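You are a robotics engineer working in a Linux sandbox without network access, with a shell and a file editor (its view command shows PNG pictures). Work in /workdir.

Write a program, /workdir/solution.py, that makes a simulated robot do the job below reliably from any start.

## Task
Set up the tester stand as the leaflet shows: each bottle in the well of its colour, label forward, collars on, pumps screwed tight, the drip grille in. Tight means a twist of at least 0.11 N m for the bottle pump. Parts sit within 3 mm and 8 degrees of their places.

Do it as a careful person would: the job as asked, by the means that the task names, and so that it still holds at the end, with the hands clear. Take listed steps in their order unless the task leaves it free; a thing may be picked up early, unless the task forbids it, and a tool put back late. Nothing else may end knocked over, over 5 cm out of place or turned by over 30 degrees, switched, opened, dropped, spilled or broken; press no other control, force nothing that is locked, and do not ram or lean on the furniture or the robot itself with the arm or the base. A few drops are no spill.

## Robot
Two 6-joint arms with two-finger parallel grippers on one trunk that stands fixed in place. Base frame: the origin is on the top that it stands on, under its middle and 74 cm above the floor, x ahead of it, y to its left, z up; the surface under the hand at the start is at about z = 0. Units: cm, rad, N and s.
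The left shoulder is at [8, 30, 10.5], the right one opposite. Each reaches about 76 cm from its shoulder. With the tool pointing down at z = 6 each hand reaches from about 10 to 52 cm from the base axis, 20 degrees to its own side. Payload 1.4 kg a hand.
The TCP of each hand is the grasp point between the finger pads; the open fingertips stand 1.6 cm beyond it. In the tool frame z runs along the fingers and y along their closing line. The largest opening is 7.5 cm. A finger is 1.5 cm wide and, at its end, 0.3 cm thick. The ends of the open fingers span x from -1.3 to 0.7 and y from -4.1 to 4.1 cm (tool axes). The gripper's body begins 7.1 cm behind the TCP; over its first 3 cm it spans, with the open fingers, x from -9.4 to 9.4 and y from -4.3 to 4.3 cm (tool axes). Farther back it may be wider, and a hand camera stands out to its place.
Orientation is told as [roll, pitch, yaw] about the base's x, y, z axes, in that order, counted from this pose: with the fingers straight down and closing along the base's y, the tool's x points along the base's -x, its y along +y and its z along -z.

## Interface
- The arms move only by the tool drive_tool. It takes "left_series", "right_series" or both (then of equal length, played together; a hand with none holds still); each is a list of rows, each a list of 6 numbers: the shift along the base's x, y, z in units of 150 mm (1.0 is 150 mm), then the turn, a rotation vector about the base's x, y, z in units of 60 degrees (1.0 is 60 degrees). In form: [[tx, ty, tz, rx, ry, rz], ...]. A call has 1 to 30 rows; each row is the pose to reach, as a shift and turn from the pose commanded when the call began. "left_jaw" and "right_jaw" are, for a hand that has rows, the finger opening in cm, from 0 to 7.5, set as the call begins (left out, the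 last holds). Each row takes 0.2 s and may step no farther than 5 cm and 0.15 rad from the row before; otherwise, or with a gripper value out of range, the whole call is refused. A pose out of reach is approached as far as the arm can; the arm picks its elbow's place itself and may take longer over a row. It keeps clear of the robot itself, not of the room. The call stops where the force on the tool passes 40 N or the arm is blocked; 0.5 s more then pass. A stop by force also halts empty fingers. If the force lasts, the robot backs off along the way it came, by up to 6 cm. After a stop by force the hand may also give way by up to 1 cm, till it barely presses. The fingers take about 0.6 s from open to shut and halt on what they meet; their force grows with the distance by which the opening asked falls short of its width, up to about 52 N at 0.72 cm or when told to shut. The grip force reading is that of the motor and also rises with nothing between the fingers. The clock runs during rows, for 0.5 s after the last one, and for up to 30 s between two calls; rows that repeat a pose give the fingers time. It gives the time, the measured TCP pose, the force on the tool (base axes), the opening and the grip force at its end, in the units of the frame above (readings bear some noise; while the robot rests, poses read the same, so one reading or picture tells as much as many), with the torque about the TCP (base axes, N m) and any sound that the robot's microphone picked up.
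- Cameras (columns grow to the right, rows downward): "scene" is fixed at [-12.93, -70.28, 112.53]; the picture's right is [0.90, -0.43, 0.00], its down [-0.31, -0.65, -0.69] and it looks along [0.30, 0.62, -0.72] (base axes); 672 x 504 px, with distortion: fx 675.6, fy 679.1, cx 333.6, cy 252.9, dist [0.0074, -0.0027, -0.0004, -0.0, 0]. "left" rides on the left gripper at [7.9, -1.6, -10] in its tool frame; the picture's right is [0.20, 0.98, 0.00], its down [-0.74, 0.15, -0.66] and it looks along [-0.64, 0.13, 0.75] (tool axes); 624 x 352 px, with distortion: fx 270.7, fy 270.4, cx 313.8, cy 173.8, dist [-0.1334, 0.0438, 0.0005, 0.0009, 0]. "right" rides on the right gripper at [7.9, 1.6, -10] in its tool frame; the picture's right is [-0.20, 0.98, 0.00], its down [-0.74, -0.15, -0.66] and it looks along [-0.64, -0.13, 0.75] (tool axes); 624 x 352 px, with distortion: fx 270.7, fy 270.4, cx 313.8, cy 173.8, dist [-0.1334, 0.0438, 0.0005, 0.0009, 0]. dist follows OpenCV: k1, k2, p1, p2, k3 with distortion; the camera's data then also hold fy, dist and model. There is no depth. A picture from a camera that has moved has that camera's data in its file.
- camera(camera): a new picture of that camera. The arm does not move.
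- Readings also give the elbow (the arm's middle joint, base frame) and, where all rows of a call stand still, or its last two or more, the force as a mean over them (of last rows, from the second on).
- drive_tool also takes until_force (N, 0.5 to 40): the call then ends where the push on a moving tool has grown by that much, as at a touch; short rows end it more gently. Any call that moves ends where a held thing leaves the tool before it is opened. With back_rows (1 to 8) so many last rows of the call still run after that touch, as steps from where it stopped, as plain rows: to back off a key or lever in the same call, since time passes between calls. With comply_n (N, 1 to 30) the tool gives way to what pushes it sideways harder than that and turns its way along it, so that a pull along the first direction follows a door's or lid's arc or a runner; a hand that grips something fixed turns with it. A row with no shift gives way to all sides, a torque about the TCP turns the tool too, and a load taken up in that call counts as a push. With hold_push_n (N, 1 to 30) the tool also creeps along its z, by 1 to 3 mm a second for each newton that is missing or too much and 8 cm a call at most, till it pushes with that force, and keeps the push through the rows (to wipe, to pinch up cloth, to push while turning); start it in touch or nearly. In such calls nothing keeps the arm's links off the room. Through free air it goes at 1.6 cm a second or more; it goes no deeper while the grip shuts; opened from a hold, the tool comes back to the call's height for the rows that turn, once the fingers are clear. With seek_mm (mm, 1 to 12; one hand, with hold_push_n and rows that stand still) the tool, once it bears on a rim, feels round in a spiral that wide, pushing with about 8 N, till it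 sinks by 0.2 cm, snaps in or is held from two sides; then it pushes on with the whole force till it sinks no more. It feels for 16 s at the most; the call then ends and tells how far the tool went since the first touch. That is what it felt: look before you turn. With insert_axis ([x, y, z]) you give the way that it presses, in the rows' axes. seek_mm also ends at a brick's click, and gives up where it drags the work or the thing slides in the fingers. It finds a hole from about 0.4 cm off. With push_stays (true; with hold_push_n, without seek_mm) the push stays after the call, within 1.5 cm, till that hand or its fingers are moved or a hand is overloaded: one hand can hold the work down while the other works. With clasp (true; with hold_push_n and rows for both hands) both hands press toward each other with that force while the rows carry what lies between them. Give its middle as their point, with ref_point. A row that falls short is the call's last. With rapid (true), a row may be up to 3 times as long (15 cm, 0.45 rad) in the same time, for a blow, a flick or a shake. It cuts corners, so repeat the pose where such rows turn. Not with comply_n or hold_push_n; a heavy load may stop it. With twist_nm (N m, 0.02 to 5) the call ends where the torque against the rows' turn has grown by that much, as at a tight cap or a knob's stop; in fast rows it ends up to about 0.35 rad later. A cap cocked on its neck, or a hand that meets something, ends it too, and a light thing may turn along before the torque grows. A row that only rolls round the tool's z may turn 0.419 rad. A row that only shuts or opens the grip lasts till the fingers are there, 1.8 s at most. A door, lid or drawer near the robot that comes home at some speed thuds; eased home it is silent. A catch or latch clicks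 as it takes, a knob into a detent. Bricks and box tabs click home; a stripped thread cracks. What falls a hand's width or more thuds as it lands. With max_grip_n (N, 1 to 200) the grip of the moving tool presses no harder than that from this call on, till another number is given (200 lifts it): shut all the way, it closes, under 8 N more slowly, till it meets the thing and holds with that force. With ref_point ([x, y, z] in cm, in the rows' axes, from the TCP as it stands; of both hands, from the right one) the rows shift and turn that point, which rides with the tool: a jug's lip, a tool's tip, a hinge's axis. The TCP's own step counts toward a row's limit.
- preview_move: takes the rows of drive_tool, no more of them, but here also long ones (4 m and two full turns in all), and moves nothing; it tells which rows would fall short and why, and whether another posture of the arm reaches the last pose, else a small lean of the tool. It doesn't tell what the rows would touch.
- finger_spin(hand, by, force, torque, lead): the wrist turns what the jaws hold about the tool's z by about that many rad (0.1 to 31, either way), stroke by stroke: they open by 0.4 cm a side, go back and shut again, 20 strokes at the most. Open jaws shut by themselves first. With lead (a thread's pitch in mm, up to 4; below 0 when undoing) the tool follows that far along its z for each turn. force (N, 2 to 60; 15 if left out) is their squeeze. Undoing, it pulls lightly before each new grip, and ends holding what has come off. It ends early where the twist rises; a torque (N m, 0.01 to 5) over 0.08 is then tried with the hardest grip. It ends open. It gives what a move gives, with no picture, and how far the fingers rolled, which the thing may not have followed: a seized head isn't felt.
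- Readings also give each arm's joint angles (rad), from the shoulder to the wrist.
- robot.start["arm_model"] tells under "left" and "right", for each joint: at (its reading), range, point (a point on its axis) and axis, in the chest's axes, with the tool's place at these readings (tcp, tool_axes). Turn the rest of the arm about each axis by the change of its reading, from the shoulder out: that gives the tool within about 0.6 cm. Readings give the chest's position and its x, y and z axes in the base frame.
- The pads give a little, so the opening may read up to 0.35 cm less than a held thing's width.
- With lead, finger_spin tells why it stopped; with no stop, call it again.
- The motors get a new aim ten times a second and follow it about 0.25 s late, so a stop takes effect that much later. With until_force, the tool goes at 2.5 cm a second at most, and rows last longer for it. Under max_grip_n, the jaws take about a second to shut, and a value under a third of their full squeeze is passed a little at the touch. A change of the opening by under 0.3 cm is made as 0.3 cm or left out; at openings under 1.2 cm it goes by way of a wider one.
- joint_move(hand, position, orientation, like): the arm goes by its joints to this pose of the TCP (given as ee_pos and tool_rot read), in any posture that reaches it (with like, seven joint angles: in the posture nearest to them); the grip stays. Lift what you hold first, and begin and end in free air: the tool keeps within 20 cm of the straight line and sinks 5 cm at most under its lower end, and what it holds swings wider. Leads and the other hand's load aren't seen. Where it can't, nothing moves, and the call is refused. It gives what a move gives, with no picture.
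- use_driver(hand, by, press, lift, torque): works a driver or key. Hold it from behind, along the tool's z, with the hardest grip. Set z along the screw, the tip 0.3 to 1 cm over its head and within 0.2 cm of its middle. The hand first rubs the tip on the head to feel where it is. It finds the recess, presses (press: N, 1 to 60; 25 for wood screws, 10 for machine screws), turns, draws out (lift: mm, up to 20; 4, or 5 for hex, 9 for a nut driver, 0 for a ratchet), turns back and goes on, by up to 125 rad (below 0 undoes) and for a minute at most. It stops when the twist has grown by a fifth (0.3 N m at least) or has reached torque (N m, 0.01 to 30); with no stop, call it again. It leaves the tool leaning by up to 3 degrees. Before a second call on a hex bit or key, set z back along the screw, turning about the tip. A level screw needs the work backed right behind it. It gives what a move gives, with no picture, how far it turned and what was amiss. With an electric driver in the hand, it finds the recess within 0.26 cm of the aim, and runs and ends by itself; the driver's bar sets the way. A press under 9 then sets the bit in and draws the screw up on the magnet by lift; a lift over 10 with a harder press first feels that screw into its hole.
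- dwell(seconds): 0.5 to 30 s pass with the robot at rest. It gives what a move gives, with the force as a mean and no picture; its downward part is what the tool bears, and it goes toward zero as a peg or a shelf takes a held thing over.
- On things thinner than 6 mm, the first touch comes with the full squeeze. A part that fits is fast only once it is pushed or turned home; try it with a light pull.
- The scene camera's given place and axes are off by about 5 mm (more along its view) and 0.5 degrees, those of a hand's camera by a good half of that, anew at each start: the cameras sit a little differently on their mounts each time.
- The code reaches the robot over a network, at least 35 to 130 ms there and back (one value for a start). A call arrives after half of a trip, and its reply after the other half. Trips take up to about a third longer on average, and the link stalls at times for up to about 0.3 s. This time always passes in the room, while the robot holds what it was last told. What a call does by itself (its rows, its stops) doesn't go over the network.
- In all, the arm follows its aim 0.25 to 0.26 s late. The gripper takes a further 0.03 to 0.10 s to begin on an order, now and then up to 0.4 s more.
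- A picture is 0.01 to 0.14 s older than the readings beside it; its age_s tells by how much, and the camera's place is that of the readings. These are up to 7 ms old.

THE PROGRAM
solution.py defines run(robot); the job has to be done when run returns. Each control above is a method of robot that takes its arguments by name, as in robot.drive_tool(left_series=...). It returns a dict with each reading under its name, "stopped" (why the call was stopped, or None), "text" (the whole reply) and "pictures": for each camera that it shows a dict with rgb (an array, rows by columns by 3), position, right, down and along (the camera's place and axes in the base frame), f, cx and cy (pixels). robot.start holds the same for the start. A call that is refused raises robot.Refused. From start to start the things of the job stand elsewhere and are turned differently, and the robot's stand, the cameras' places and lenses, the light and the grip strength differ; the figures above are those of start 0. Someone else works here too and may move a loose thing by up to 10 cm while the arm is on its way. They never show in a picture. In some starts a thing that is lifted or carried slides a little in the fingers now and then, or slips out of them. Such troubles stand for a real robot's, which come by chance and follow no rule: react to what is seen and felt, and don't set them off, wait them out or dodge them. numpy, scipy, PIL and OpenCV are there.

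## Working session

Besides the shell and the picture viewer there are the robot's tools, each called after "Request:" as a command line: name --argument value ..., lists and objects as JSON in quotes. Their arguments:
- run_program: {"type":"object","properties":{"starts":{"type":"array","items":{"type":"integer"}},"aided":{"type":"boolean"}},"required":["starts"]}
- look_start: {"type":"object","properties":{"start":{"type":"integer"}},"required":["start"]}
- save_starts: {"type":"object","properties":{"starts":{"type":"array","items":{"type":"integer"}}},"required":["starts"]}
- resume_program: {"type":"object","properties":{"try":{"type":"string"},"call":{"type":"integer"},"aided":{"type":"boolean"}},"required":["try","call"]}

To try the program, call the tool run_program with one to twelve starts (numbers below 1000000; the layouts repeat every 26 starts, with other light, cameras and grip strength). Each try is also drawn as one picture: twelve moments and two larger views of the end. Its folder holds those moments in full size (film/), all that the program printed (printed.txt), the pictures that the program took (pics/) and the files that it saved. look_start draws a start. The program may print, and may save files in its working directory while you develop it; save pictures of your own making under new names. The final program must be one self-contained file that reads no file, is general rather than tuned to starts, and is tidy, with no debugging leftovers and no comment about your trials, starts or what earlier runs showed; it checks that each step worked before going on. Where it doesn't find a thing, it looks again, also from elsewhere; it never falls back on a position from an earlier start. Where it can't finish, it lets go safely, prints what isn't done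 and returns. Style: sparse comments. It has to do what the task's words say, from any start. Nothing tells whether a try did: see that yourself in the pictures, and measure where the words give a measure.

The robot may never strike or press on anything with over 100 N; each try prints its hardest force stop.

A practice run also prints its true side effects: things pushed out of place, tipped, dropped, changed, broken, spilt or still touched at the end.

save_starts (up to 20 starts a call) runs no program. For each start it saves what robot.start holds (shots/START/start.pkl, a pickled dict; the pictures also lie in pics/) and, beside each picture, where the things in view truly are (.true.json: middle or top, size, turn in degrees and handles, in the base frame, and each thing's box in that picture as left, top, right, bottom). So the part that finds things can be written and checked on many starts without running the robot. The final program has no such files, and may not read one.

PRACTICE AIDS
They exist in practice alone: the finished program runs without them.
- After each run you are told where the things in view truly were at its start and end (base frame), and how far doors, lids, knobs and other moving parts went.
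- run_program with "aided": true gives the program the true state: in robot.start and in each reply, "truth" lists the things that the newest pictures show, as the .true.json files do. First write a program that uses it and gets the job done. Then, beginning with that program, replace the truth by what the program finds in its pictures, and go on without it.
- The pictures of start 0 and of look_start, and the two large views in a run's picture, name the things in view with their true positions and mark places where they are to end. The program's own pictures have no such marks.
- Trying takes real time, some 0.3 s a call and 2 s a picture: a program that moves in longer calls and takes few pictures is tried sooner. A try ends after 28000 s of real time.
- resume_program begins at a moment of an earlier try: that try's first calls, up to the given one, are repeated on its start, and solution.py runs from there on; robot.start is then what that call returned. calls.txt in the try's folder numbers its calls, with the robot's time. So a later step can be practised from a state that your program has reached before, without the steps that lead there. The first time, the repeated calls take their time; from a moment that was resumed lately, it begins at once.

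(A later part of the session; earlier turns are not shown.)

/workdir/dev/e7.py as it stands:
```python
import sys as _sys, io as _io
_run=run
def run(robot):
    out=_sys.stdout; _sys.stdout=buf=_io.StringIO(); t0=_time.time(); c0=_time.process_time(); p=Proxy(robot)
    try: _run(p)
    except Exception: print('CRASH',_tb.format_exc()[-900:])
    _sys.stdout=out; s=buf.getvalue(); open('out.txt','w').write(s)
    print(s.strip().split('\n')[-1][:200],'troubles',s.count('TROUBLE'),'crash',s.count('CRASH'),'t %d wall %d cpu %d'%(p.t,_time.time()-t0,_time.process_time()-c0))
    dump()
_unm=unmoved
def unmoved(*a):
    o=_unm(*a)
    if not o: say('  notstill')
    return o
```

```bash
cd /workdir/dev; cat p0.py p1.py
```

```text
"""Sets up the tester stand: grille, bottles, collars and pumps, in the leaflet's order.

Lengths are in cm, angles in rad; a pose is a 4 x 4 matrix in the base frame.
"""
import contextlib
import itertools
import math
from collections import namedtuple
from functools import cached_property

import cv2
import numpy as np
from scipy import ndimage
from scipy.sparse.csgraph import dijkstra
from scipy.spatial.distance import cdist
from scipy.spatial.transform import Rotation

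PI = math.pi
DEG = PI / 180
EX, EY, EZ = np.eye(3)
HANDS = ("left", "right")


# ---------------------------------------------------------------- geometry

def norm(v):
    return np.linalg.norm(v, axis=-1)


def unit(v):
    v = np.asarray(v, float)
    return v / np.maximum(norm(v), 1e-9)[..., None]


def wrap(angle):
    return (angle + PI) % (2 * PI) - PI


def rot(vector):
    return Rotation.from_rotvec(vector).as_matrix()


def rotvec(matrix):
    return Rotation.from_matrix(matrix[..., :3, :3]).as_rotvec()


def pose(position=(0, 0, 0), axes=np.eye(3)):
    position, axes = np.asarray(position, float), np.asarray(axes, float)
    out = np.zeros(np.broadcast_shapes(position.shape[:-1], axes.shape[:-2]) + (4, 4))
    out[..., :3, :3], out[..., :3, 3], out[..., 3, 3] = axes, position, 1
    return out


def flat(x, y, yaw=0.0, z=0.0):
    return pose((x, y, z), rot(EZ * yaw))


def inv(t):
    back = np.swapaxes(t[..., :3, :3], -1, -2)
    return pose(-(back @ t[..., :3, 3:])[..., 0], back)


def carry(t, points):
    return np.asarray(points, float) @ np.swapaxes(t[..., :3, :3], -1, -2) + t[..., None, :3, 3]


def point(t, p):
    return t[..., :3, :3] @ np.asarray(p, float) + t[..., :3, 3]


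def yaw_of(t):
    return math.atan2(t[1, 0], t[0, 0])


def angle_between(a, b):
    return np.arccos(np.clip(np.sum(unit(a) * unit(b), -1), -1, 1))


def axes_from(z, x):
    z = unit(z)
    y = unit(np.cross(z, x))
    return np.stack([np.cross(y, z), y, z + 0 * y], -1)


def shifted(t, shift):
    return pose(t[..., :3, 3] + shift, t[..., :3, :3])


def turned(t, vector, about):
    r = rot(vector)
    return pose(about - r @ np.asarray(about, float), r) @ t


def nudged(t, step):
    """The pose moved by step: a shift and a turn in its own axes."""
    return t @ pose(step[:3], rot(step[3:]))


def step_between(a, b):
    d = inv(a) @ b
    return np.concatenate([d[..., :3, 3], rotvec(d)], -1)


def blend(a, b, shares):
    shares = np.asarray(shares, float)[:, None]
    turn = rotvec(b[:3, :3] @ a[:3, :3].T)
    return pose(a[:3, 3] + shares * (b[:3, 3] - a[:3, 3]), rot(shares * turn) @ a[:3, :3])


def grid(*axes):
    return np.stack(np.meshgrid(*axes, indexing="ij"), -1).reshape(-1, len(axes)).astype(float)


def circle(radius, z, count=24):
    a = np.arange(count) * 2 * PI / count
    return np.stack([radius * np.cos(a), radius * np.sin(a), z + 0 * a], -1)


# ---------------------------------------------------------------- kinematics

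TOOL_DOWN = np.diag([-1.0, 1.0, -1.0])
FLANGE_TO_TOOL = pose((16.63, 0, -4.4), [[0, 0, 1], [0, 1, 0], [-1, 0, 0]])
UPPER_ARM, FOREARM, WRIST = 26.4, (24.5, 6.0), 7.4
BASES = {"left": np.array([6.0, 30.0, 10.5]), "right": np.array([6.0, -30.0, 10.5])}
HOME = np.array([0, 0.44, 1.31, 1.39, 0, 0])
LOWER = np.array([-2.58, -1.536, 0.035, -1.536, -1.536, -2.059])
UPPER = np.array([2.58, 2.059, 3.054, 1.536, 1.536, 2.059])


def joints_read(hand, angles):
    """Readings as (swing, shoulder, elbow, pitch, side, roll), the same senses for both arms."""
    side = 1 if hand == "right" else -1
    a = angles
    return np.array([side * a[0], a[1], a[3], a[4], side * (PI / 2 - a[5]), side * a[6]])


def hinge(axis, angle, position=(0, 0, 0)):
    i, j = (axis + 1) % 3, (axis + 2) % 3
    out = np.zeros(np.shape(angle) + (4, 4))
    out[..., i, i] = out[..., j, j] = np.cos(angle)
    out[..., j, i], out[..., i, j] = np.sin(angle), -np.sin(angle)
    out[..., axis, axis] = out[..., 3, 3] = 1
    out[..., :3, 3] = position
    return out


def links(base, q):
    """The poses of the six links and of the tool."""
    q = np.moveaxis(np.asarray(q, float), -1, 0)
    out = [hinge(2, q[0], base)]
    for step in (hinge(1, q[1], (2, 0, 0)), hinge(1, q[2] - PI / 2, (0, 0, UPPER_ARM)),
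                 hinge(1, q[3], (FOREARM[0], 0, FOREARM[1])), hinge(2, q[4], (WRIST, 0, 0)),
                 hinge(0, q[5]), FLANGE_TO_TOOL):
        out.append(out[-1] @ step)
    return out


def forward(base, q):
    return links(base, q)[-1]


def inverse(base, tool, zeros=0.0, shift=(0, 0, 0)):
    """Joint angles for tool poses, and how far they stay inside their ranges, as read and as they are (below 0: out
    of reach). A base that is reckoned with a shift gains little reach by it."""
    flange = tool @ inv(FLANGE_TO_TOOL)
    w = flange[..., :3, 3] - base
    swing = np.arctan2(w[..., 1], w[..., 0])
    r = (hinge(2, -swing) @ flange)[..., :3, :3]
    side = np.arcsin(np.clip(r[..., 1, 0], -1, 1))
    pitch = np.arctan2(-r[..., 2, 0], r[..., 0, 0])
    roll = np.arctan2(-r[..., 1, 2], r[..., 1, 1])
    out = np.hypot(w[..., 0], w[..., 1]) - 2 - WRIST * np.cos(pitch)
    up = w[..., 2] + WRIST * np.sin(pitch)
    fore, crook = math.hypot(*FOREARM), math.atan2(FOREARM[1], FOREARM[0])
    farther = out + np.maximum(np.cos(swing) * shift[0] + np.sin(swing) * shift[1] - 1, 0)
    cosines = (np.square([out, farther]) + up ** 2 - UPPER_ARM ** 2 - fore ** 2) / (2 * UPPER_ARM * fore)
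    bend, least = np.arccos(np.clip(cosines, -1, 1))
    shoulder = np.arctan2(out, up) - np.arctan2(fore * np.sin(bend), UPPER_ARM + fore * np.cos(bend))
    elbow = bend + crook
    q = np.stack([swing, shoulder, elbow, pitch - shoulder - elbow + PI / 2, side, roll], -1)
    return q, np.min([slack(q - zeros), slack(q) + 0.035, 0.3 * (least - 0.08) - np.maximum(cosines[1] - 1, 0)], 0)


def slack(q):
    return np.minimum(q - LOWER, UPPER - q).min(-1)


# ---------------------------------------------------------------- pictures

# hue and its spread in degrees, least saturation, least brightness
PAINTS = {"purple": (44, 17, 0.13, 0.05), "pink": (10, 16, 0.13, 0.4), "orange": (-61, 12, 0.42, 0.3),
          "yellow": (-82, 9, 0.36, 0.35), "green": (-128, 18, 0.26, 0.2), "blue": (150, 18, 0.22, 0.2)}
COLOURS = ("blue", "orange", "green", "pink")


def ramp(x, width):
    return np.clip(0.5 + x / width, 0, 1)


def sample(image, uv, outside=0.0):
    uv = np.asarray(uv, np.float32)
    flat_uv = uv.reshape(-1, 2)
    count = len(flat_uv)
    padded = np.zeros((count // 1024 + 1, 1024, 2), np.float32)
    padded.reshape(-1, 2)[:count] = flat_uv
    out = cv2.remap(image, padded, None, cv2.INTER_LINEAR, borderValue=(outside,) * 3)
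    return out.reshape((-1,) + image.shape[2:])[:count].reshape(uv.shape[:-1] + image.shape[2:])


class Picture:
    """A camera picture, balanced so that the table is a grey of brightness 1."""

    def __init__(self, data, camera="scene", cast=None):
        self.raw, self.camera = np.asarray(data["rgb"]), camera
        u, _, v = np.linalg.svd(np.array([data["right"], data["down"], data["along"]], float).T)
        self.given = pose(data["position"], u @ v)
        self.pose, self.q, self.width, self.tool = self.given, np.zeros(6), 0.0, None
        self.focal = np.array([data["f"], data.get("fy", data["f"])], float)
        self.centre = np.array([data["cx"], data["cy"]], float) - 0.5
        self.dist = np.array(data.get("dist", np.zeros(5)), float)
        self.hidden = np.zeros(self.raw.shape[:2], np.float32)
        self.cast, self.masks = cast, {}

    def lens(self, local):
        depth = np.maximum(local[..., 2], 0.5)
        x, y = np.clip(local[..., 0] / depth, -3, 3), np.clip(local[..., 1] / depth, -3, 3)
        k1, k2, p1, p2, k3 = self.dist
        r = x * x + y * y
        g = 1 + r * (k1 + r * (k2 + r * k3))
        uv = np.stack([x * g + 2 * p1 * x * y + p2 * (r + 2 * x * x),
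                       y * g + p1 * (r + 2 * y * y) + 2 * p2 * x * y], -1) * self.focal + self.centre
        return np.where(local[..., 2:] > 0.5, uv, -1e3)

    def project(self, points):
        return self.lens((np.asarray(points, float) - self.pose[:3, 3]) @ self.pose[:3, :3])

    def rays(self, uv):
        (fx, fy), (cx, cy) = self.focal, self.centre
        xy = cv2.undistortPoints(np.asarray(uv, float).reshape(-1, 1, 2),
                                 np.array([[fx, 0, cx], [0, fy, cy], [0, 0, 1]]), self.dist)[:, 0]
        return unit(np.c_[xy, np.ones(len(xy))] @ self.pose[:3, :3].T)

    def on_level(self, uv, z):
        rays = self.rays(uv)
        return self.pose[:3, 3] + rays * ((z - self.pose[2, 3]) / np.minimum(rays[:, 2], -1e-3))[:, None]

    def scale(self, points):
        """Pixels to a centimetre there."""
        way = points - self.pose[:3, 3]
        return self.focal[0] / norm(way) / np.maximum(unit(way) @ self.pose[:3, 2], 0.6) ** 0.8

    def shows(self, uv):
        return sample(self.hidden, uv, 1.0) < 0.01

    def hide(self, points, margin, mask=None):
        local, mask = carry(inv(self.pose), points), self.hidden if mask is None else mask
        local = local[local[:, 2] > np.maximum(0.6, 0.45 * norm(local[:, :2]))]
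        if len(local) >= 3:
            hull = cv2.convexHull(self.lens(local).round().astype(np.int32))
            cv2.fillConvexPoly(mask, hull, 1.0)
            cv2.polylines(mask, [hull], True, 1.0, 2 * margin + 1)

    def hide_balls(self, balls, margin):
        for ball in balls:
            across = axes_from(ball[:3] - self.pose[:3, 3], EX + 0.3 * EY)
            if angle_between(across[:, 2], self.pose[:3, 2]) < 1.2:
                self.hide(ball[:3] + circle(1.08 * ball[3], 0, 8) @ across.T, margin)

    @cached_property
    def white(self):
        soft = cv2.blur(self.raw, (5, 5)).astype(np.float32)
        uv = self.project(grid(np.arange(8, 56, 1.0), np.arange(-50, 50, 1.0), [0]))
        for pixels in (sample(soft, uv[self.shows(uv)]), soft[::4, ::4].reshape(-1, 3)):
            cast = np.array([1.02, 1.0, 0.94]) if self.cast is None else self.cast
            level = pixels / cast + 1
            grey = pixels[(level.max(1) < 1.17 * level.min(1)) & (pixels[:, 1] > 75)]
            if len(grey) > 100:
                return np.median(grey, 0) if self.cast is None else np.median(grey[:, 1]) * cast
        return 135 * cast

    @cached_property
    def rgb(self):
        return cv2.GaussianBlur((self.raw / self.white).astype(np.float32), (0, 0), 0.6)

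    @cached_property
    def light(self):
        return self.rgb.mean(2)

    @cached_property
    def ridges(self):
        """High on edges that run across the picture, whatever their contrast."""
        slope = np.abs(np.gradient(cv2.GaussianBlur(np.log(self.light + 0.05), (0, 0), 1), axis=0))
        slope /= slope + 0.02
        return slope - cv2.blur(slope, (1, 11))

    def tint(self, haze):
        """Hue and saturation; more haze leaves dark pixels less of their colour."""
        log = np.log(cv2.GaussianBlur(self.rgb, (0, 0), 0.5) + haze)
        a, b = log[..., 0] - log[..., 1], log[..., 2] - log[..., 1]
        return np.arctan2(b, a) / DEG, np.hypot(a, b)

    @cached_property
    def chroma(self):
        return self.tint(0.046)

    def mask(self, paint):
        """How surely each pixel has this paint, from 0 to 1."""
        if paint not in self.masks:
            self.masks[paint] = self.classify(paint).astype(np.float32)
        return self.masks[paint]

    def classify(self, paint):
        hue, saturation = self.tint(0.012) if paint.startswith("any") else self.chroma
        if paint.split()[-1] in PAINTS:
            middle, spread, least, dimmest = PAINTS[paint.split()[-1]]
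            off = np.abs((hue - middle + 180) % 360 - 180)
            pure = ramp(spread - off, 8) * ramp(saturation - least, 0.6 * least)
            if paint.startswith("any"):
                faint = ramp(saturation - 0.45 * least - 0.008 / (self.light + 0.01), 0.4 * least)
                return 0.5 * pure + 0.5 * ramp(spread + 6 - off, 12) * faint
            return pure * ramp(self.rgb.max(2) - dimmest, 0.5 * dimmest)
        if paint == "tag":
            return np.max([self.mask(c) for c in COLOURS], 0) * ramp(self.light - 0.5, 0.2)
        if paint == "black":
            return ramp(0.5 - self.light, 0.3) * ramp(0.22 - saturation, 0.14)
        if paint == "ink":
            return np.maximum(-1.5 * np.log(self.light + 0.05) - 0.25, 0) * ramp(0.25 - saturation, 0.14)
        if paint == "dark":
            return ramp(0.6 - self.light, 0.7)
        if paint in ("shade", "shine"):
            return np.log(self.light + 0.05) * (1.5 if paint == "shine" else -1.1)
        if paint in ("white", "pale"):
            size = 9 if self.camera == "scene" else 21
            floor = cv2.morphologyEx(self.light, cv2.MORPH_OPEN, np.ones((size, size)))
            plain = ramp(0.16 - saturation, 0.1)
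            if paint == "pale":
                return ramp(self.light / (floor + 0.01) - 1.1, 0.16) * ramp(self.light - 0.55, 0.3) * plain
            return ramp(self.light - floor - 0.13, 0.2) * ramp(self.light - 0.9, 0.3) * plain
        if paint == "grey":
            return ramp(0.8 - self.light, 0.3) * ramp(self.light - 0.35, 0.15) * ramp(0.17 - saturation, 0.1)
        if paint == "table":
            return ramp(0.3 - np.abs(self.light - 1.02), 0.1) * ramp(0.11 - saturation, 0.04)
        raise KeyError(paint)


# ---------------------------------------------------------------- fitting shapes to pictures

class Covers:
    """Solids that hide what lies behind them."""

    def __init__(self, solids):
        self.back = inv(np.array([s.frame for s in solids]).reshape(-1, 4, 4))
        self.half = np.array([s.half - 0.1 * s.radius * (EX + EY) + 0.15 for s in solids]).reshape(-1, 1, 3)

    def block(self, eye, points):
        start = carry(self.back, [eye])
        way = carry(self.back, points - 0.45 * unit(points - eye)) - start + 1e-9
        a, b = (-self.half - start) / way, (self.half - start) / way
        enter, leave = np.minimum(a, b).max(2), np.maximum(a, b).min(2)
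        return ((enter < leave) & (enter < 1) & (leave > 0)).any(0)


class Edges:
    """Points on a shape's edges as one camera sees them, with the paint on their inner side."""

    def __init__(self, picture, view):
        self.picture, self.view = picture, view
        self.eye = inv(view)[:3, 3]
        self.parts = []

    def pixels(self, points):
        return self.picture.lens(np.asarray(points, float) @ self.view[:3, :3].T + self.view[:3, 3])

    def hull(self, cloud):
        cloud = np.asarray(cloud, float)
        local = carry(self.view, cloud)
        xy = local[:, :2] / np.maximum(local[:, 2:], 0.5)
        return cloud[cv2.convexHull((300 * xy).astype(np.float32), returnPoints=False)[:, 0]]

    def within(self, corners, uv, margin=0.0):
        ends = self.pixels(corners)
        along = unit(np.roll(ends, -1, 0) - ends)
        offset = uv[:, None] - ends
        depth = along[:, 0] * offset[..., 1] - along[:, 1] * offset[..., 0]
        return (depth >= -margin).all(1)

    def outline(self, cloud, paint, spacing=0.4, behind=(), inside=(), hole=False, keep=None, weight=1.0):
        """The outline of a convex piece, where the pieces in behind don't cover it."""
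        corners = self.hull(cloud)
        sides = np.roll(corners, -1, 0) - corners
        ends = np.cumsum(norm(sides))
        at = np.arange(0.5 * spacing, ends[-1], spacing)
        k = np.searchsorted(ends, at)
        along = unit(sides[k])
        points = corners[k] + sides[k] - along * (ends[k] - at)[:, None]
        uv = self.pixels(points)
        tangent = unit(self.pixels(points + 0.05 * along) - uv)
        normals = np.c_[tangent[:, 1], -tangent[:, 0]] * (-1 if hole else 1)
        good = np.ones(len(points), bool) if keep is None else keep(points)
        for other in behind:
            good &= ~self.within(self.hull(other), uv, 1.0)
        for other in inside:
            good &= self.within(self.hull(other), uv)
        self.parts.append((paint, points[good], normals[good], weight))

    def line(self, start, end, inner, paint, spacing=0.4, weight=1.0):
        """A straight edge; inner is any point on its painted side."""
        start, end = np.asarray(start, float), np.asarray(end, float)
        count = max(1, round(norm(end - start) / spacing))
        points = start + (end - start) * ((np.arange(count) + 0.5) / count)[:, None]
        uv = self.pixels(points)
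        tangent = unit(self.pixels(points + 0.05 * unit(end - start)) - uv)
        normals = np.c_[tangent[:, 1], -tangent[:, 0]]
        side = np.sign(np.sum(normals * (uv - self.pixels(points + 0.05 * unit(inner - points))), 1))
        self.parts.append((paint, points, normals * side[:, None], weight))

    def rectangles(self, centres, x, y, paint):
        """Level rectangles with half sizes x and y."""
        marks = np.r_[grid([-x, x], [-0.6 * y, 0, 0.6 * y], [0]), grid([0], [-y, y], [0])]
        outward = np.tile(np.r_[np.repeat([-EX, EX], 3, 0), [-EY, EY]], (len(centres), 1))
        points = (centres[:, None] + marks).reshape(-1, 3)
        uv = self.pixels(points)
        tangent = unit(self.pixels(points + 0.05 * np.cross(outward, EZ)) - uv)
        normals = np.c_[tangent[:, 1], -tangent[:, 0]]
        normals *= np.sign(np.sum(normals * (self.pixels(points + 0.05 * outward) - uv), 1))[:, None]
        for ends in (False, True):
            pick = (outward[:, 1] != 0) == ends
            self.parts.append((paint, points[pick], normals[pick], 2.0 if ends else 0.5))

    def include(self, draw, place, weight, visible):
        """The edges of another shape that stands at that place, as far as visible(eye, points) lets them through."""
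        other = Edges(self.picture, self.view @ place)
        draw(other)
        for paint, points, normals, own in other.parts:
            good = visible(self.eye, carry(place, points))
            self.parts.append((paint, carry(place, points)[good], normals[good], own * weight))

    def search(self, reach, covers=None):
        """Looks across each edge for where it is in the picture: points, normals, pixels, weights."""
        t = np.arange(-reach - 2, reach + 2.01, 0.5)
        found, self.expected, self.total = [], 0.0, 0.0
        for paint, points, normals, weight in self.parts:
            self.total += weight * len(points)
            uv = self.pixels(points)
            good = self.picture.shows(uv + 2 * normals) & self.picture.shows(uv - 2 * normals)
            if covers and good.any():
                good &= ~covers.block(self.picture.pose[:3, 3], carry(self.picture.pose @ self.view, points))
            if not good.any():
                continue
            points, normals, uv = points[good], normals[good], uv[good]
            self.expected += weight * len(points)
            line = uv[:, None] + normals[:, None] * t[:, None]
            rgb, member = sample(self.picture.rgb, line), sample(self.picture.mask(paint), line)
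            clear = self.picture.shows(line)
            slope = norm(rgb[:, 2:] - rgb[:, :-2])
            change = np.clip(member[:, :-8] - member[:, 8:], 0, 1) * (clear[:, :-8] & clear[:, 8:])
            peak = (slope[:, 3:-3] >= slope[:, 2:-4]) & (slope[:, 3:-3] >= slope[:, 4:-2])
            score = peak * change * np.sqrt(slope[:, 3:-3]) * np.exp(-0.5 * (t[4:-4] / reach) ** 2)
            k, row = score.argmax(1), np.arange(len(uv))
            before, top, after = slope[row, k + 2], slope[row, k + 3], slope[row, k + 4]
            fine = 0.25 * (after - before) / np.maximum(2 * top - before - after, 1e-6)
            sure = np.clip(2.5 * change[row, k] - 0.25, 0, 1) * np.clip(top / 0.05, 0, 1) * peak[row, k]
            found.append((points, normals, uv + normals * (t[k + 4] + np.clip(fine, -0.5, 0.5))[:, None],
                          sure * weight))
        return [np.concatenate(column) for column in zip(*found)]


def displaced(t, d):
    """The pose shifted, and turned about its own origin, in the base's axes."""
    return pose(t[:3, 3] + d[:3], rot(d[3:]) @ t[:3, :3])


def displacement(a, b):
    turn = rotvec(b[..., :3, :3] @ np.swapaxes(a[..., :3, :3], -1, -2))
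    return np.concatenate([b[..., :3, 3] - a[..., :3, 3], turn], -1)


class Fit:
    """A shape's pose, drawn to its edges in the pictures and held back by a prior; covers apply to the first picture."""

    def __init__(self, draw, start, pictures, spread, reaches, prior=None, covers=None):
        spread = np.asarray(spread, float)
        stiffness = np.linalg.inv(np.diag(spread ** 2) if spread.ndim == 1 else spread)
        prior = start if prior is None else prior
        self.pose = start
        for reach in reaches:
            matches, self.expected, total = [], 0.0, 0.0
            for picture in pictures:
                edges = Edges(picture, inv(picture.pose) @ self.pose)
                draw(edges)
                found = edges.search(reach, covers if picture is pictures[0] else None)
                self.expected, total = self.expected + edges.expected, total + edges.total
                if found:
                    matches.append((picture, *found))
            for _ in range(3):
                self.information, pull, self.support = np.zeros((6, 6)), np.zeros(6), 0.0
                for picture, points, normals, targets, weights in matches:
                    lever = points @ self.pose[:3, :3].T
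                    uv = picture.project(lever + self.pose[:3, 3] + 0.01 * np.eye(4)[:, None, 1:])
                    miss = np.sum((uv[0] - targets) * normals, 1)
                    slope = np.sum((uv[1:] - uv[0]) * normals, 2).T / 0.01
                    rows = np.c_[slope, np.cross(lever, slope)]
                    grain = np.maximum(0.9, 0.065 * picture.scale(lever + self.pose[:3, 3]))
                    scale = np.maximum(0.9 * grain, reach / 3)
                    trust = weights / (1 + (miss / scale) ** 2) / scale ** 2
                    self.information += rows.T @ (rows * trust[:, None])
                    pull += rows.T @ (trust * miss)
                    self.support += np.sum(weights * np.exp(-0.5 * (miss / grain) ** 2))
                off = displacement(prior, self.pose)
                self.pose = displaced(self.pose, -np.linalg.solve(self.information + stiffness, pull + stiffness @ off))
        self.quality, self.share = self.support / max(self.expected, 1.0), self.expected / max(total, 1.0)
        self.covariance = np.linalg.inv(self.information + stiffness)
        self.strain = math.sqrt(off @ stiffness @ off)
```

```bash
cd /workdir/dev; ./mk.sh dv.py e7.py; timeout 500 python smoke.py 39 22 | tail -5; cat p8.py p9.py
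```

```text
[ 43.607 -16.566   0.   ] -46.932988172651186 [63.964  5.624  0.406] [('blue bottle', np.False_), ('pink bottle', np.False_), ('collar', np.False_), ('collar', np.False_), ('collar', np.False_), ('pump', False), ('grille', np.False_)]


# ---------------------------------------------------------------- planning moves

# grip is the tool's pose in the thing's frame, target the thing's pose in the stand's frame
Move = namedtuple("Move", "cost thing arm grip opening width target final")
LIFT, HOP, RAKE = 3.5 * EZ, 3.0, 12.0
# things are put down only well within the table's edges: this part of it, in the stand's frame
WORKPLACE = np.array([(-48, -31), (46, 24)])


def outward(arm, thing):
    return math.atan2(*(thing.centre - arm.base)[1::-1])


def stations(thing, tools, rise):
    """The tool at the thing, backed off it, and lifting it."""
    return np.array([tools, tools @ pose((0, 0, -thing.BACK)), shifted(tools, rise)])


def reach(arm, thing, tools, rise):
    """The postures at the stations, and what it costs to be so near the joints' ends and so far off the readings."""
    q, margin = arm.solve(stations(thing, tools, rise))
    margin = np.where(np.abs(q - q[0]).max((0, -1)) < 1.0, margin.min(0), -1)
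    cost = 0.12 / np.maximum(margin, 0.01) + 0.3 * np.maximum(np.abs(q[0, ..., 4]) - 0.9, 0)
    within = margin > 0.05
    misread = norm((tools[within] - forward(BASES[arm.hand], q[0][within] - arm.zeros))[:, :3, 3])
    cost[within] += 12 * np.maximum(misread - 3.5, 0)
    return q, np.where(within, cost, np.inf)


def tightness(room, q, opening, leeway):
    """What it costs to have so little room at the stations, and something between the camera and the fingers."""
    arm = room.arm
    balls, gap = gripper_balls(arm.hand, opening), np.full(q.shape[1], FAR)
    for postures in (q[0], q[1], (q[0] + q[1]) / 2, q[2], (q[0] + q[2]) / 2):
        free = gap > 0.1
        gap[free] = np.minimum(gap[free], room.clearance(postures[free], balls, 0.75) + leeway[free])
    sight = np.linspace(balls[-1] * (1, 1, 1, 0.5), (0, 0, 4.5, 0), 8)[1:-2]
    blind = room.gaps(moved_balls(forward(arm.base, q[1]), sight)) < 0
    guard = Room(None, [], TRUNK).gaps(moved_balls(forward(BASES[arm.hand], q - arm.zeros), balls)).min(0)
    return np.where(gap > 0.1, 0.8 / np.clip(gap, 0.1, 1.5) - 0.53 + 3 * blind + 5 * np.maximum(2.5 - guard, 0), np.inf)


def chain_costs(costs, stops, taking, lying, holding):
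    """The least costs, from given ones on, of having a thing lie at each place and of having it in each hold."""
    for _ in range(3):
        holding = np.minimum(holding, (lying[:, None] + costs).min(0) + taking)
        lying = np.minimum(lying, (holding + costs).min(1) + stops)
    return lying, holding


class Planner(Lookout):
    """Chooses arms and grips, and spots on the table where a thing is put down to be taken anew."""

    def holder(self, thing):
        return next((arm for arm in self.arms.values() if arm.load is thing), None)

    def spots(self, thing, count):
        """Free places on the bare table, and what each costs for being near other things."""
        cells = self.cells[self.random.integers(len(self.cells), size=6 * count)]
        cells = cells + self.random.uniform(-1.7, 1.7, cells.shape)
        holder = self.holder(thing)
        rests = np.r_[thing.rests(), [thing.laid_down()]] if holder and holder.setbacks > 5 else thing.rests()
        rests = self.random.choice(rests, len(cells))
        places = hinge(2, self.random.uniform(-PI, PI, len(cells)), cells * (1, 1, 0)) @ rests
        points = carry(places, thing.skin[::1 + len(thing.skin) // 16])
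        local = carry(inv(self.stand.pose), points)[..., :2]
        reaches = np.min([norm(points[..., :2] - base[:2]).mean(1) for base in BASES.values()], 0)
        clear = Room(None, [], TRUNK).gaps(np.insert(points, 3, 5.0, -1)) > 0
        keep = np.flatnonzero(self.is_bare(points).all(1) & clear & (reaches < 54)
                              & ((local > WORKPLACE[0]) & (local < WORKPLACE[1])).all((1, 2)))[:3 * count]
        gaps = self.gaps(thing, places[keep], self.standing(thing))
        costs = 0.8 * (FAR - gaps) + 0.15 * np.maximum(reaches[keep] - 42, 0)
        for other in self.loose(thing):
            costs += 4 * other.hindered * (norm(places[keep, :3, 3] - other.centre) < 19)
        if holder and holder.setbacks > 2:
            costs += 0.2 * norm(places[keep, :2, 3] - holder.tool[:2, 3])
        return places[keep][gaps > 1.2][:count], costs[gaps > 1.2][:count]

    def evolve(self, low, high, rate):
        """Tries many sets of numbers within bounds and varies the best; gives those in order, with their ratings."""
        tries = self.random.uniform(low, high, (40000, len(low)))
        for blur in (0.05, 0.04, 0.03, 0.02, 0.015, 0.01, 0):
            worth = rate(tries)
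            order = np.argsort(-worth)[:30]
            best, worth = tries[order], worth[order]
            tries = np.repeat(best, 20, 0)
            tries = np.clip(tries + self.random.normal(0, blur, tries.shape) * (high - low), low, high)
        return best, worth

    def odd_grips(self, thing, arm, shaft):
        """A few grips round a shaft, from whatever side leaves the hand most room."""
        room, itself = self.room(arm, thing, alone=True), Room(None, [thing], [])
        balls = gripper_balls(arm.hand, shaft.opening)
        room.ground, rise = self.level(thing), self.way_out(thing)

        def own_gaps(tries):
            tools, squared = (thing.pose @ round_shaft(shaft, *(tries * (1, 1, 1, askew)).T) for askew in (1, 0))
            sweeps = [moved_balls(tools @ pose(-back * EZ), balls) for back in (0, 1.5, 3)]
            shut = moved_balls(squared, finger_balls(shaft.width + 0.5))
            return np.min([itself.gaps(sweep) for sweep in sweeps + [shut]], 0)

        def rate(tries):
            q, costs = reach(arm, thing, thing.pose @ round_shaft(shaft, *tries.T), rise)
            keep, worth = np.flatnonzero(np.isfinite(costs))[:1000], np.full(len(tries), -np.inf)
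            worth[keep] = np.min([room.clearance(postures, balls, 0.75) for postures in q[:, keep]], 0).clip(max=1)
            clash = np.minimum(own_gaps(tries[keep]) - 0.2, 0)
            worth[keep] += 4 * clash - 0.6 * np.abs(tries[keep, 3]) - 0.05 * costs[keep]
            return worth

        best, worth = self.evolve(*np.array([(0, -4, -3.3, -0.55), (shaft.length, 4, 3.3, 0.55)]), rate)
        best = best[np.isfinite(worth) & (own_gaps(best) > 0.08)][:3]
        return Grips(round_shaft(shaft, *best.T),
                     *(np.full(len(best), value) for value in (shaft.width, shaft.opening, 7.0)))

    def rake_for(self, thing, arm):
        """The tool's pose with the shut fingers' tips just over a thing's far edge, and the shift that draws it nearer."""
        room, balls, others = self.room(arm, thing, alone=True), gripper_balls(arm.hand, 0), self.standing(thing)
        away, outline = outward(arm, thing), corners(thing.solids()[0]) - thing.centre

        def strokes(turn, lean, roll, way):
            axes, back = leaning(away + turn, lean) @ rot(np.outer(roll, EZ)), rot(np.outer(away + way, EZ)) @ EX
            past = np.quantile(back @ outline.T, 0.75, axis=1, keepdims=True) + 0.8
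            return pose(thing.top + past * back - axes @ (0, 0, 1.5), axes), -RAKE * back

        def rate(tries):
            tools, shifts = strokes(*tries.T)
            path = [shifted(tools, share * shifts - 0.5 * EZ) for share in (0, 0.25, 0.5, 0.75, 1)]
            q, margin = arm.solve(np.array(path + [shifted(tools, 0.25 * shifts + LIFT), shifted(tools, -1.3 * EZ)]))
            keep, worth = np.flatnonzero(margin.min(0) > 0.05)[:1000], np.full(len(tries), -np.inf)
            hand = np.min([room.clearance(postures, balls, 0.75) for postures in q[:-1, keep]], 0)
            load = np.min([self.gaps(thing, shifted(thing.pose, share * shifts[keep]), others)
                           for share in (0.3, 0.5, 0.7, 1)], 0)
            leeway = np.minimum(3 * margin.min(0)[keep], 0.3)
            worth[keep] = np.interp(hand, (-9, 0.2, 1), (-18, 0.4, 0.8)) + np.minimum(load, 0.7) + leeway
            return worth - 1.5 * tries[:, 1] - 0.6 * tries[:, 3] ** 2

        best, worth = self.evolve(*np.array([(-1.2, 0.6, -2, -1.2), (1.2, 1.3, 2, 1.2)]), rate)
        if worth[0] < -2.8 - 2 * thing.daring:
            raise Trouble(f"the {thing} is out of reach")
        return [each[0] for each in strokes(*best[:1].T)]

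    def catches(self, thing, grips):
        """Whether each grip would catch another thing between the fingers as well."""
        room, gaps = Room(None, self.loose(thing), []), np.zeros(len(grips.width))
        for width in set(grips.width):
            own = grips.width == width
            gaps[own] = room.gaps(moved_balls(thing.pose @ grips.tool[own], finger_balls(max(width - 1, 0))))
        return gaps < -0.05 - thing.daring

    def first_move(self, thing, grips, seats, spots, spot_costs, aside):
        """The first move of the cheapest chain to a seat; room for the hand is checked only where a good chain needs it."""
        holder, arms = self.holder(thing), list(self.arms.values())
        if holder:
            grips = joined(with_openings(inv(holder.grip)[None], holder.width, np.zeros(1)), grips)
        places, count = np.r_[[thing.pose], seats, spots], len(grips.cost)
        sizes = 1, len(seats), len(spots)
        rises = np.repeat([self.way_out(thing), thing.hover * EZ, LIFT], sizes, 0)[:, None]
        tools = shifted(places, np.outer(np.repeat([0, 0.3, 0], sizes), EZ))[:, None] @ grips.tool
        q, costs = zip(*(reach(arm, thing, tools, rises) for arm in arms))
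        q, costs = np.concatenate(q, 2), np.concatenate(costs, 1)
        costs[1:1 + len(seats)] += np.tile(thing.seat_costs(grips.tool), 2)
        repeats = np.zeros((2, count))
        for arm, tool in thing.tried:
            repeats[arms.index(arm)] += np.exp(-norm(displacement(tool, tools[0]) / np.repeat([3, 0.4], 3)) ** 2)
        costs[0] += np.where((repeats < 2.3) & ~self.catches(thing, grips), 4 * repeats, np.inf).ravel()
        rooms = [self.room(arm, thing, alone=True) for arm in arms]
        taking = np.tile(HOP + grips.cost, 2)
        stops = np.r_[np.inf, np.full(len(seats), np.inf), spot_costs]
        start, held = np.repeat([np.inf if holder else 0, np.inf, np.inf], sizes), np.full(2 * count, np.inf)
        if holder:
            held[arms.index(holder) * count + np.arange(2)] = grips.cost[:2]
        ends = np.repeat([np.inf, 0, 20 if aside else np.inf], sizes)
        known = np.isinf(costs)
        for _ in range(60):
            before, into = chain_costs(costs, stops, taking, start, held)
            after, onward = chain_costs(costs, stops, taking, ends, np.full(2 * count, np.inf))
            after[1:1 + len(seats)] = np.inf if aside else 0
            first = held if holder else costs[0] + taking
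            totals = first + costs + after[:, None]
            i, j = np.unravel_index(totals.argmin(), totals.shape)
            if np.isinf(totals[i, j]):
                return None
            through = costs + np.minimum(before[:, None] + onward, into + after[:, None])
            through[0, j] = through[i, j] = 0
            through[known] = np.inf
            if through.min() > totals[i, j] + 1e-6 or (known[[0, i], j].all() and i <= len(seats)):
                break
            cheapest = np.argsort(through, axis=None)[:min(150, np.isfinite(through).sum())]
            rows, holds = np.unravel_index(cheapest, costs.shape)
            known[rows, holds] = True
            for side, opening in set(zip(holds // count, grips.opening[holds % count])):
                own = (holds // count == side) & (grips.opening[holds % count] == opening)
                for level, daring, part in ((self.level(thing), thing.daring, own & (rows == 0)),
                                            (0.0, 0.0, own & (rows > 0))):
                    rooms[side].ground = level
                    costs[rows[part], holds[part]] += tightness(rooms[side], q[:, rows[part], holds[part]], opening,
                                                                daring + 0.35 * np.isfinite(held[holds[part]]))
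        else:
            return None
        grip = [column[j % count] for column in (grips.tool, grips.opening, grips.width)]
        return Move(totals[i, j], thing, arms[j // count], *grip, inv(self.stand.pose) @ places[i], i <= len(seats))

    def level(self, thing):
        """The table's height as the pictures of a thing on it give it."""
        return min(carry(thing.pose, thing.skin)[:, 2].min(), 0.0)

    def way_out(self, thing):
        """The shift that brings the thing free: upward, or sideways from under the rack."""
        if isinstance(thing, Pump) and thing.tilt < 0.5 and thing.pose[2, 3] > 6:
            return thing.hover * EZ
        inward = min(((base - thing.centre) * (1, 1, 0) for base in BASES.values()), key=norm)
        lift = LIFT + unit(inward) * np.clip(0.2 * (norm(inward) - 60), 0, 1.2)
        if self.gaps(thing, shifted(thing.pose, lift)[None], self.fixtures)[0] > -0.7:
            return lift
        shifts = np.concatenate([circle(radius, 0.5, 24) for radius in range(2, 12)])
        places = shifted(thing.pose, shifts)
        gaps = (np.minimum(self.gaps(thing, places, self.fixtures), 0.7)
                + np.minimum(self.gaps(thing, places, self.standing(thing)), 0))
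        return shifts[np.argmax(gaps - 0.1 * norm(shifts))]

    def brushed(self, move, margin):
        """The loose things that the arm comes so near to at the ends of a move."""
        thing, arm = move.thing, move.arm
        tools = np.r_[stations(thing, thing.pose @ move.grip, self.way_out(thing)),
                      [self.stand.pose @ move.target @ move.grip]]
        balls = arm_balls(arm.base, arm.solve(tools[:3 + move.final])[0], gripper_balls(arm.hand, move.opening))
        return [other for other in self.loose(thing) if Room(None, [other], []).gaps(balls).min() < margin]

    def plan(self, thing, seats, aside=False):
        """A move that brings the thing to one of the seats or nearer to it; aside, only to a spot where it can wait."""
        others = self.loose(thing)
        if not aside:
            seats = seats[self.gaps(thing, seats, others) > 0.25]
        if not len(seats):
            return None
        grips, holder = thing.grips(), self.holder(thing)
        move = None if aside else self.first_move(thing, grips, seats, seats[:0], [], aside)
        for last in (False, True):
            if last and not move and not holder and thing.failures and thing.SHAFTS and not thing.remote:
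                grips = joined(grips, *(self.odd_grips(thing, arm, shaft) for arm in self.arms.values()
                                        for shaft in thing.SHAFTS))
                aside = True
            if move is None or (move.final and move.cost > (6 if holder else 6 + HOP)):
                move = self.first_move(thing, grips, seats, *self.spots(thing, 110000 // len(grips.cost)), aside) or move
        if move and not holder:
            covered = self.gaps(thing, shifted(thing.pose, np.outer([1.0, 2.0, 3.0], EZ)), others).min() < -0.1
            move = move._replace(cost=move.cost + 6 * covered + 2 * thing.failures)
        return move


# ---------------------------------------------------------------- taking things and putting them in place

# where an opening is tried for, in units of its play: along the camera's view, and across it
BESIDE = ((0, 0), (0, 0), (-1, 0), (1, 0), (-2, 0), (2, 0), (0, 1), (0, -1))


def levelled(place, axes):
    """The place, turned about the vertical so that it matches those axes best."""
    match = axes[:2, :2] @ place[:2, :2].T
    return turned(place, math.atan2(match[1, 0] - match[0, 1], np.trace(match)) * EZ, place[:3, 3])


class Hands(Planner):
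    def back_off(self, arm, distance):
        """Draws the hand back along its fingers, or as nearly so as the arm can."""
        inward = unit((arm.base - arm.tool[:3, 3]) * (1, 1, 0))
        ways = unit(-arm.tool[:3, 2] + np.array([0 * EZ, 0.5 * EZ, 0.4 * inward, -0.4 * inward, 2 * EZ]))
        tools = shifted(arm.tool, distance * np.r_[ways, 0.6 * ways])
        margins = arm.solve(inv(arm.error) @ tools)[1]
        arm.line(tools[np.minimum(margins, 0.01).argmax()], exact=False)

    def edge_away(self, arm):
        """Takes an arm that is hemmed in a little way toward more room."""
        room, count = self.room(arm), 200
        shifts = self.random.normal(0, 1.1, (count, 3)) + self.random.uniform(0, 3, (count, 2)) @ [EZ, -arm.tool[:3, 2]]
        leans = pose(axes=rot(self.random.normal(0, 0.07, (count, 3))))
        q, margin = arm.solve(inv(arm.error) @ shifted(arm.tool @ leans, shifts))
        gaps = np.array([room.clearance(arm.q + share * (q - arm.q), arm.balls(), 0.5) for share in np.linspace(0, 1, 6)])
        unfit = (margin < 0) | (travel(arm.q, q) > 6)
        worth = gaps[-1] + 5 * (gaps.min(0) - gaps[0]) + 3 * np.minimum(margin, 0.2) - 99 * unfit
        if worth.max() > gaps[0, 0]:
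            arm.glide([q[worth.argmax()]], 0.3)

    def watch(self, arm, picture):
        """Makes sure that the load lies in the hand as it did; one that has slid badly is to be put down and retaken."""
        grip = arm.grip
        if self.see_load(arm, picture) and isinstance(arm.load, Bottle) and self.read_label(arm.load, picture):
            arm.grip, arm.seized = arm.grip @ flat(0, 0, PI), arm.seized @ flat(0, 0, PI)
            arm.sight = picture, arm.seized
            raise Trouble(f"the {arm.load} has its label on the other side")
        slid = step_between(grip, arm.grip)
        if norm(slid[:3]) > 0.8 or norm(slid[3:5]) > 0.15 or abs(slid[5]) > 0.3:
            arm.setbacks += 2 * (norm(slid[3:5]) > 0.2 if isinstance(arm.load, Pump) else norm(slid[:3]) > 1.5)
            raise Trouble(f"the {arm.load} has slid in the fingers")

    def has_risen(self, bottle, picture, rise):
        """Whether a seated bottle and its collar are rather seen that much above their seats."""
        parts = [part for part in self.seated((Bottle, Collar)) if norm((part.pose - bottle.pose)[:2, 3]) < 2]
        spread = 0.25, 0.25, 0.15, 0.03, 0.03, 0.02
        still, risen = (sum(Fit(part.draw, shifted(part.pose, up * EZ), [picture], spread, (6, 4, 2),
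                                covers=self.covers(*parts)).support for part in parts) for up in (0, rise))
        return risen > 1.2 * still + 5

    def withdraw(self, arm, shift):
        """Tells whether the load came away by that shift; a pump that has caught in its thread is lowered again."""
        for bottle in self.seated(Bottle):
            if isinstance(arm.load, Pump) and norm((arm.tool @ arm.grip)[:3, 3] - point(bottle.pose, Pump.REST * EZ)) < 1.2:
                start = arm.tool
                with contextlib.suppress(Trouble):
                    arm.line(shifted(start, 1.3 * EZ), 4)
                rise = (arm.tool - start)[2, 3]
                if rise < 0.6 or self.has_risen(bottle, self.look(arm.hand), rise):
                    with contextlib.suppress(Trouble):
                        arm.line(shifted(arm.tool, -(rise + 0.2) * EZ), 3, free=False)
                    return False
                shift = np.maximum(shift[2] - rise, 0) * EZ
        arm.line(shifted(arm.tool, shift), 6)
        return True

    def approach(self, move):
        """Brings the open fingers round the thing, looking at it twice on the way."""
        arm, thing = move.arm, move.thing
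        self.go(arm, arm.solve(stations(thing, thing.pose @ move.grip, LIFT)[1])[0], move.opening)
        for back in (1.8, 0):
            planned = thing.pose
            if thing not in self.notice(self.look(arm.hand)) and not (thing.sure and (thing.failures > 1 or not back)):
                raise Trouble(f"the {thing} is not seen where it was")
            room, tool = self.room(arm, thing), thing.pose @ move.grip
            room.ground = self.level(thing) - 0.2
            q = arm.solve(inv(arm.error) @ tool[None])[0]
            if thing.pose[:3, 0] @ planned[:3, 0] < 0.9 and not isinstance(thing, Collar):
                raise Trouble(f"the {thing} lies otherwise than it seemed")
            if (arm.solve(tool)[1] < 0.01
                    or room.clearance(q, gripper_balls(arm.hand, move.opening), 1)[0] < -0.05 - thing.daring):
                raise Trouble(f"the {thing} can't be taken as planned")
            arm.line(tool @ pose((0, 0, -back)), 6 if back else 3.5)
        arm.settle(tool, 0.25, weights=(1, 1, 1.5))
        if norm(point(arm.tool, PADS) - point(tool, PADS)) > 0.7:
            thing.tried += 2 * [(arm, tool)]
            self.back_off(arm, thing.BACK)
            raise Trouble(f"the {arm.hand} hand doesn't get to the {thing}")

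    def release(self, arm, opening):
        back = arm.load.BACK
        arm.let_go(opening)
        self.back_off(arm, back)

    def pick(self, move):
        arm, thing = move.arm, move.thing
        thing.tried.append((arm, thing.pose @ move.grip))
        self.approach(move)
        grip = inv(arm.tool) @ thing.pose
        arm.jaws(0, thing.SQUEEZE)
        arm.load, arm.grip, arm.span, arm.sharp, arm.setbacks = thing, squeezed(thing, grip), arm.width, 0.8, 0
        arm.seized = arm.grip
        if not max(move.width - 0.45, 0.12) < arm.span < move.width + 0.45:
            self.release(arm, move.opening)
            self.doubt(thing)
            raise Trouble(f"the fingers closed to {arm.span:.1f} cm on the {thing}")
        if isinstance(thing, Bottle):
            arm.sight = self.snap(arm.hand), arm.grip
        if self.withdraw(arm, self.way_out(thing)):
            self.watch(arm, self.look(arm.hand))
        else:
            thing.seated = True
            self.release(arm, move.opening)

    def rake(self, thing):
        """Draws a thing that no grip reaches nearer, under the tips of the shut fingers."""
        arm = min(self.arms.values(), key=lambda arm: norm(thing.centre - arm.base))
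        thing.raked += 1
        (tool, shift), top = self.rake_for(thing, arm), thing.top
        self.go(arm, arm.solve(shifted(tool, 0.25 * shift + LIFT))[0], 0)
        self.notice(self.look(arm.hand))
        if not thing.sure or norm(thing.top - top) > 1.5:
            raise Trouble(f"the {thing} is not seen where it was")
        tool = shifted(tool, thing.top - top)
        arm.line(shifted(tool, EZ), 5, exact=False)
        shares = np.r_[np.zeros(6), np.linspace(0, 1, 22)]
        depths = np.r_[np.linspace(-0.6, 1.3, 6), np.linspace(1.5, 2.1, 3), np.full(19, 2.1)]
        self.doubt(thing)
        arm.follow(arm.solve(inv(arm.error) @ shifted(tool, np.outer(shares, shift) - np.outer(depths, EZ)))[0], free=False)
        thing.pose = shifted(thing.pose, shift)
        arm.line(shifted(arm.tool, LIFT), exact=False)

    def height(self, arm, seat):
        return (arm.tool @ arm.grip - seat)[2, 3]

    def hover(self, arm, target, bottle, height, within):
        """Holds the load that high over its target, as the hand's camera sees both; gives the target in the base frame."""
        thing = arm.load
        on_neck = isinstance(thing, Pump) and height < 4
        lowest = (circle(1.2, 0, 4) if bottle and height < 4
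                  else thing.skin[thing.skin[:, 2] < thing.skin[:, 2].min() + 0.01])
        for k in range(4):
            picture = self.look(arm.hand, bottle)
            if not on_neck:
                self.watch(arm, picture)
            seat = levelled(self.stand.pose @ target, arm.tool @ arm.grip) if bottle else self.stand.pose @ target
            tool, marks = shifted(seat, height * EZ) @ inv(arm.grip), carry(arm.grip, np.r_[lowest, [4 * EZ]])
            if arm.miss(tool, marks) < within * (1 + 0.25 * k):
                break
            arm.settle(tool, 0.7 * within, marks)
        if arm.miss(tool, marks) > 1.0:
            arm.setbacks += 1
            raise Trouble(f"the {thing} is held up over its seat")
        return seat

    def sink(self, arm, seat, height):
        """Lowers the load step by step, with a light push where it sticks; tells whether it got there."""
        start = self.height(arm, seat)
        for level in np.linspace(start, height, 2 + int(max(start - height, 0) / 1.5))[1:]:
            for push in (0, 0.6):
                arm.line(shifted(seat, (level - push) * EZ) @ inv(arm.grip), 3, free=False)
                behind = self.height(arm, seat) - max(level, 0)
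                if not 0.35 < behind < 0.95:
                    break
            if behind > 0.42:
                return False
        return True

    def pass_gate(self, arm, target, bottle, gate):
        """Takes the load through one opening; where it is held up, lifts it and tries beside."""
        along = unit(-arm.tool[:3, 0] * (1, 1, 0) + arm.tool[:3, 2] * (1, 1, 0)) @ self.stand.pose[:3, :3]
        seat = levelled(self.stand.pose @ target, arm.tool @ arm.grip) if bottle else self.stand.pose @ target
        for ahead, across in BESIDE:
            q = arm.solve(shifted(seat, 0.3 * EZ)[None] @ inv(arm.grip))[0]
            if self.room(arm, alone=True).clearance(q, gripper_balls(arm.hand, arm.width), 0.75)[0] < -0.4:
                arm.setbacks += 1
                raise Trouble(f"the hand has no room to put the {arm.load} in as it is held")
            arm.line(shifted(seat, (gate.entry + 0.5) * EZ) @ inv(arm.grip), 4)
            offset = gate.play * (ahead * along + across * np.cross(EZ, along))
            seat = self.hover(arm, shifted(target, offset), bottle, gate.entry + 0.4, 0.5 * gate.play)
            if (self.sink(arm, seat, gate.inside)
                    or not self.withdraw(arm, (gate.entry + 0.5 - self.height(arm, seat)) * EZ)):
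                return seat
        arm.setbacks += 2
        raise Trouble(f"the {arm.load} doesn't go in")

    def insert(self, arm, target, bottle):
        """Takes the load to its seat, or else straight out again."""
        thing, seat = arm.load, self.stand.pose @ target
        try:
            for gate in thing.GATES:
                seat = self.pass_gate(arm, target, bottle, gate)
            if gate.inside > thing.RELEASE + 0.2:
                self.sink(arm, seat, thing.RELEASE)
        except Trouble:
            if self.withdraw(arm, max(thing.hover - self.height(arm, seat), 0) * EZ):
                raise
        return levelled(self.stand.pose @ target, arm.tool @ arm.grip) if bottle else self.stand.pose @ target

    def set_down(self, arm):
        """Lowers a load for which there is no place, as far as it goes, and lets it go."""
        thing, place = arm.load, arm.tool @ arm.grip
        with contextlib.suppress(Trouble):
            self.sink(arm, shifted(place, -carry(place, thing.skin)[:, 2].min() * EZ), 0)
        thing.pose = arm.tool @ arm.grip
        self.doubt(thing)
        self.release(arm, 7.5)

    def put(self, move, bottle):
        """Brings the load to the move's target, a seat or a spot on the table, and lets it go there."""
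        arm, thing = move.arm, move.thing
        above = shifted(self.stand.pose @ move.target, thing.hover * EZ if move.final else LIFT)
        tilt = max(thing.tilt, angle_between(above[:3, 2], EZ), 0.2) + 0.3
        upright = (arm.grip[:3, 2], tilt) if isinstance(thing, Bottle) else None
        self.go(arm, arm.solve(above @ inv(arm.grip))[0], upright=upright)
        picture = self.look(arm.hand, bottle)
        self.watch(arm, picture)
        if move.final:
            place = self.insert(arm, move.target, bottle)
        else:
            self.notice(picture)
            place = self.stand.pose @ move.target
            if self.gaps(thing, place[None], self.standing())[0] < 0.5:
                raise Trouble(f"the spot for the {thing} is taken")
            self.sink(arm, place, -0.7)
            arm.line(shifted(arm.tool, 0.1 * EZ), 3, free=False)
        thing.pose, thing.spread, thing.tried = place, np.diag(np.square(thing.SPREAD)) / 8, []
        self.release(arm, move.opening)
        return self.look(arm.hand, bottle)enough
```

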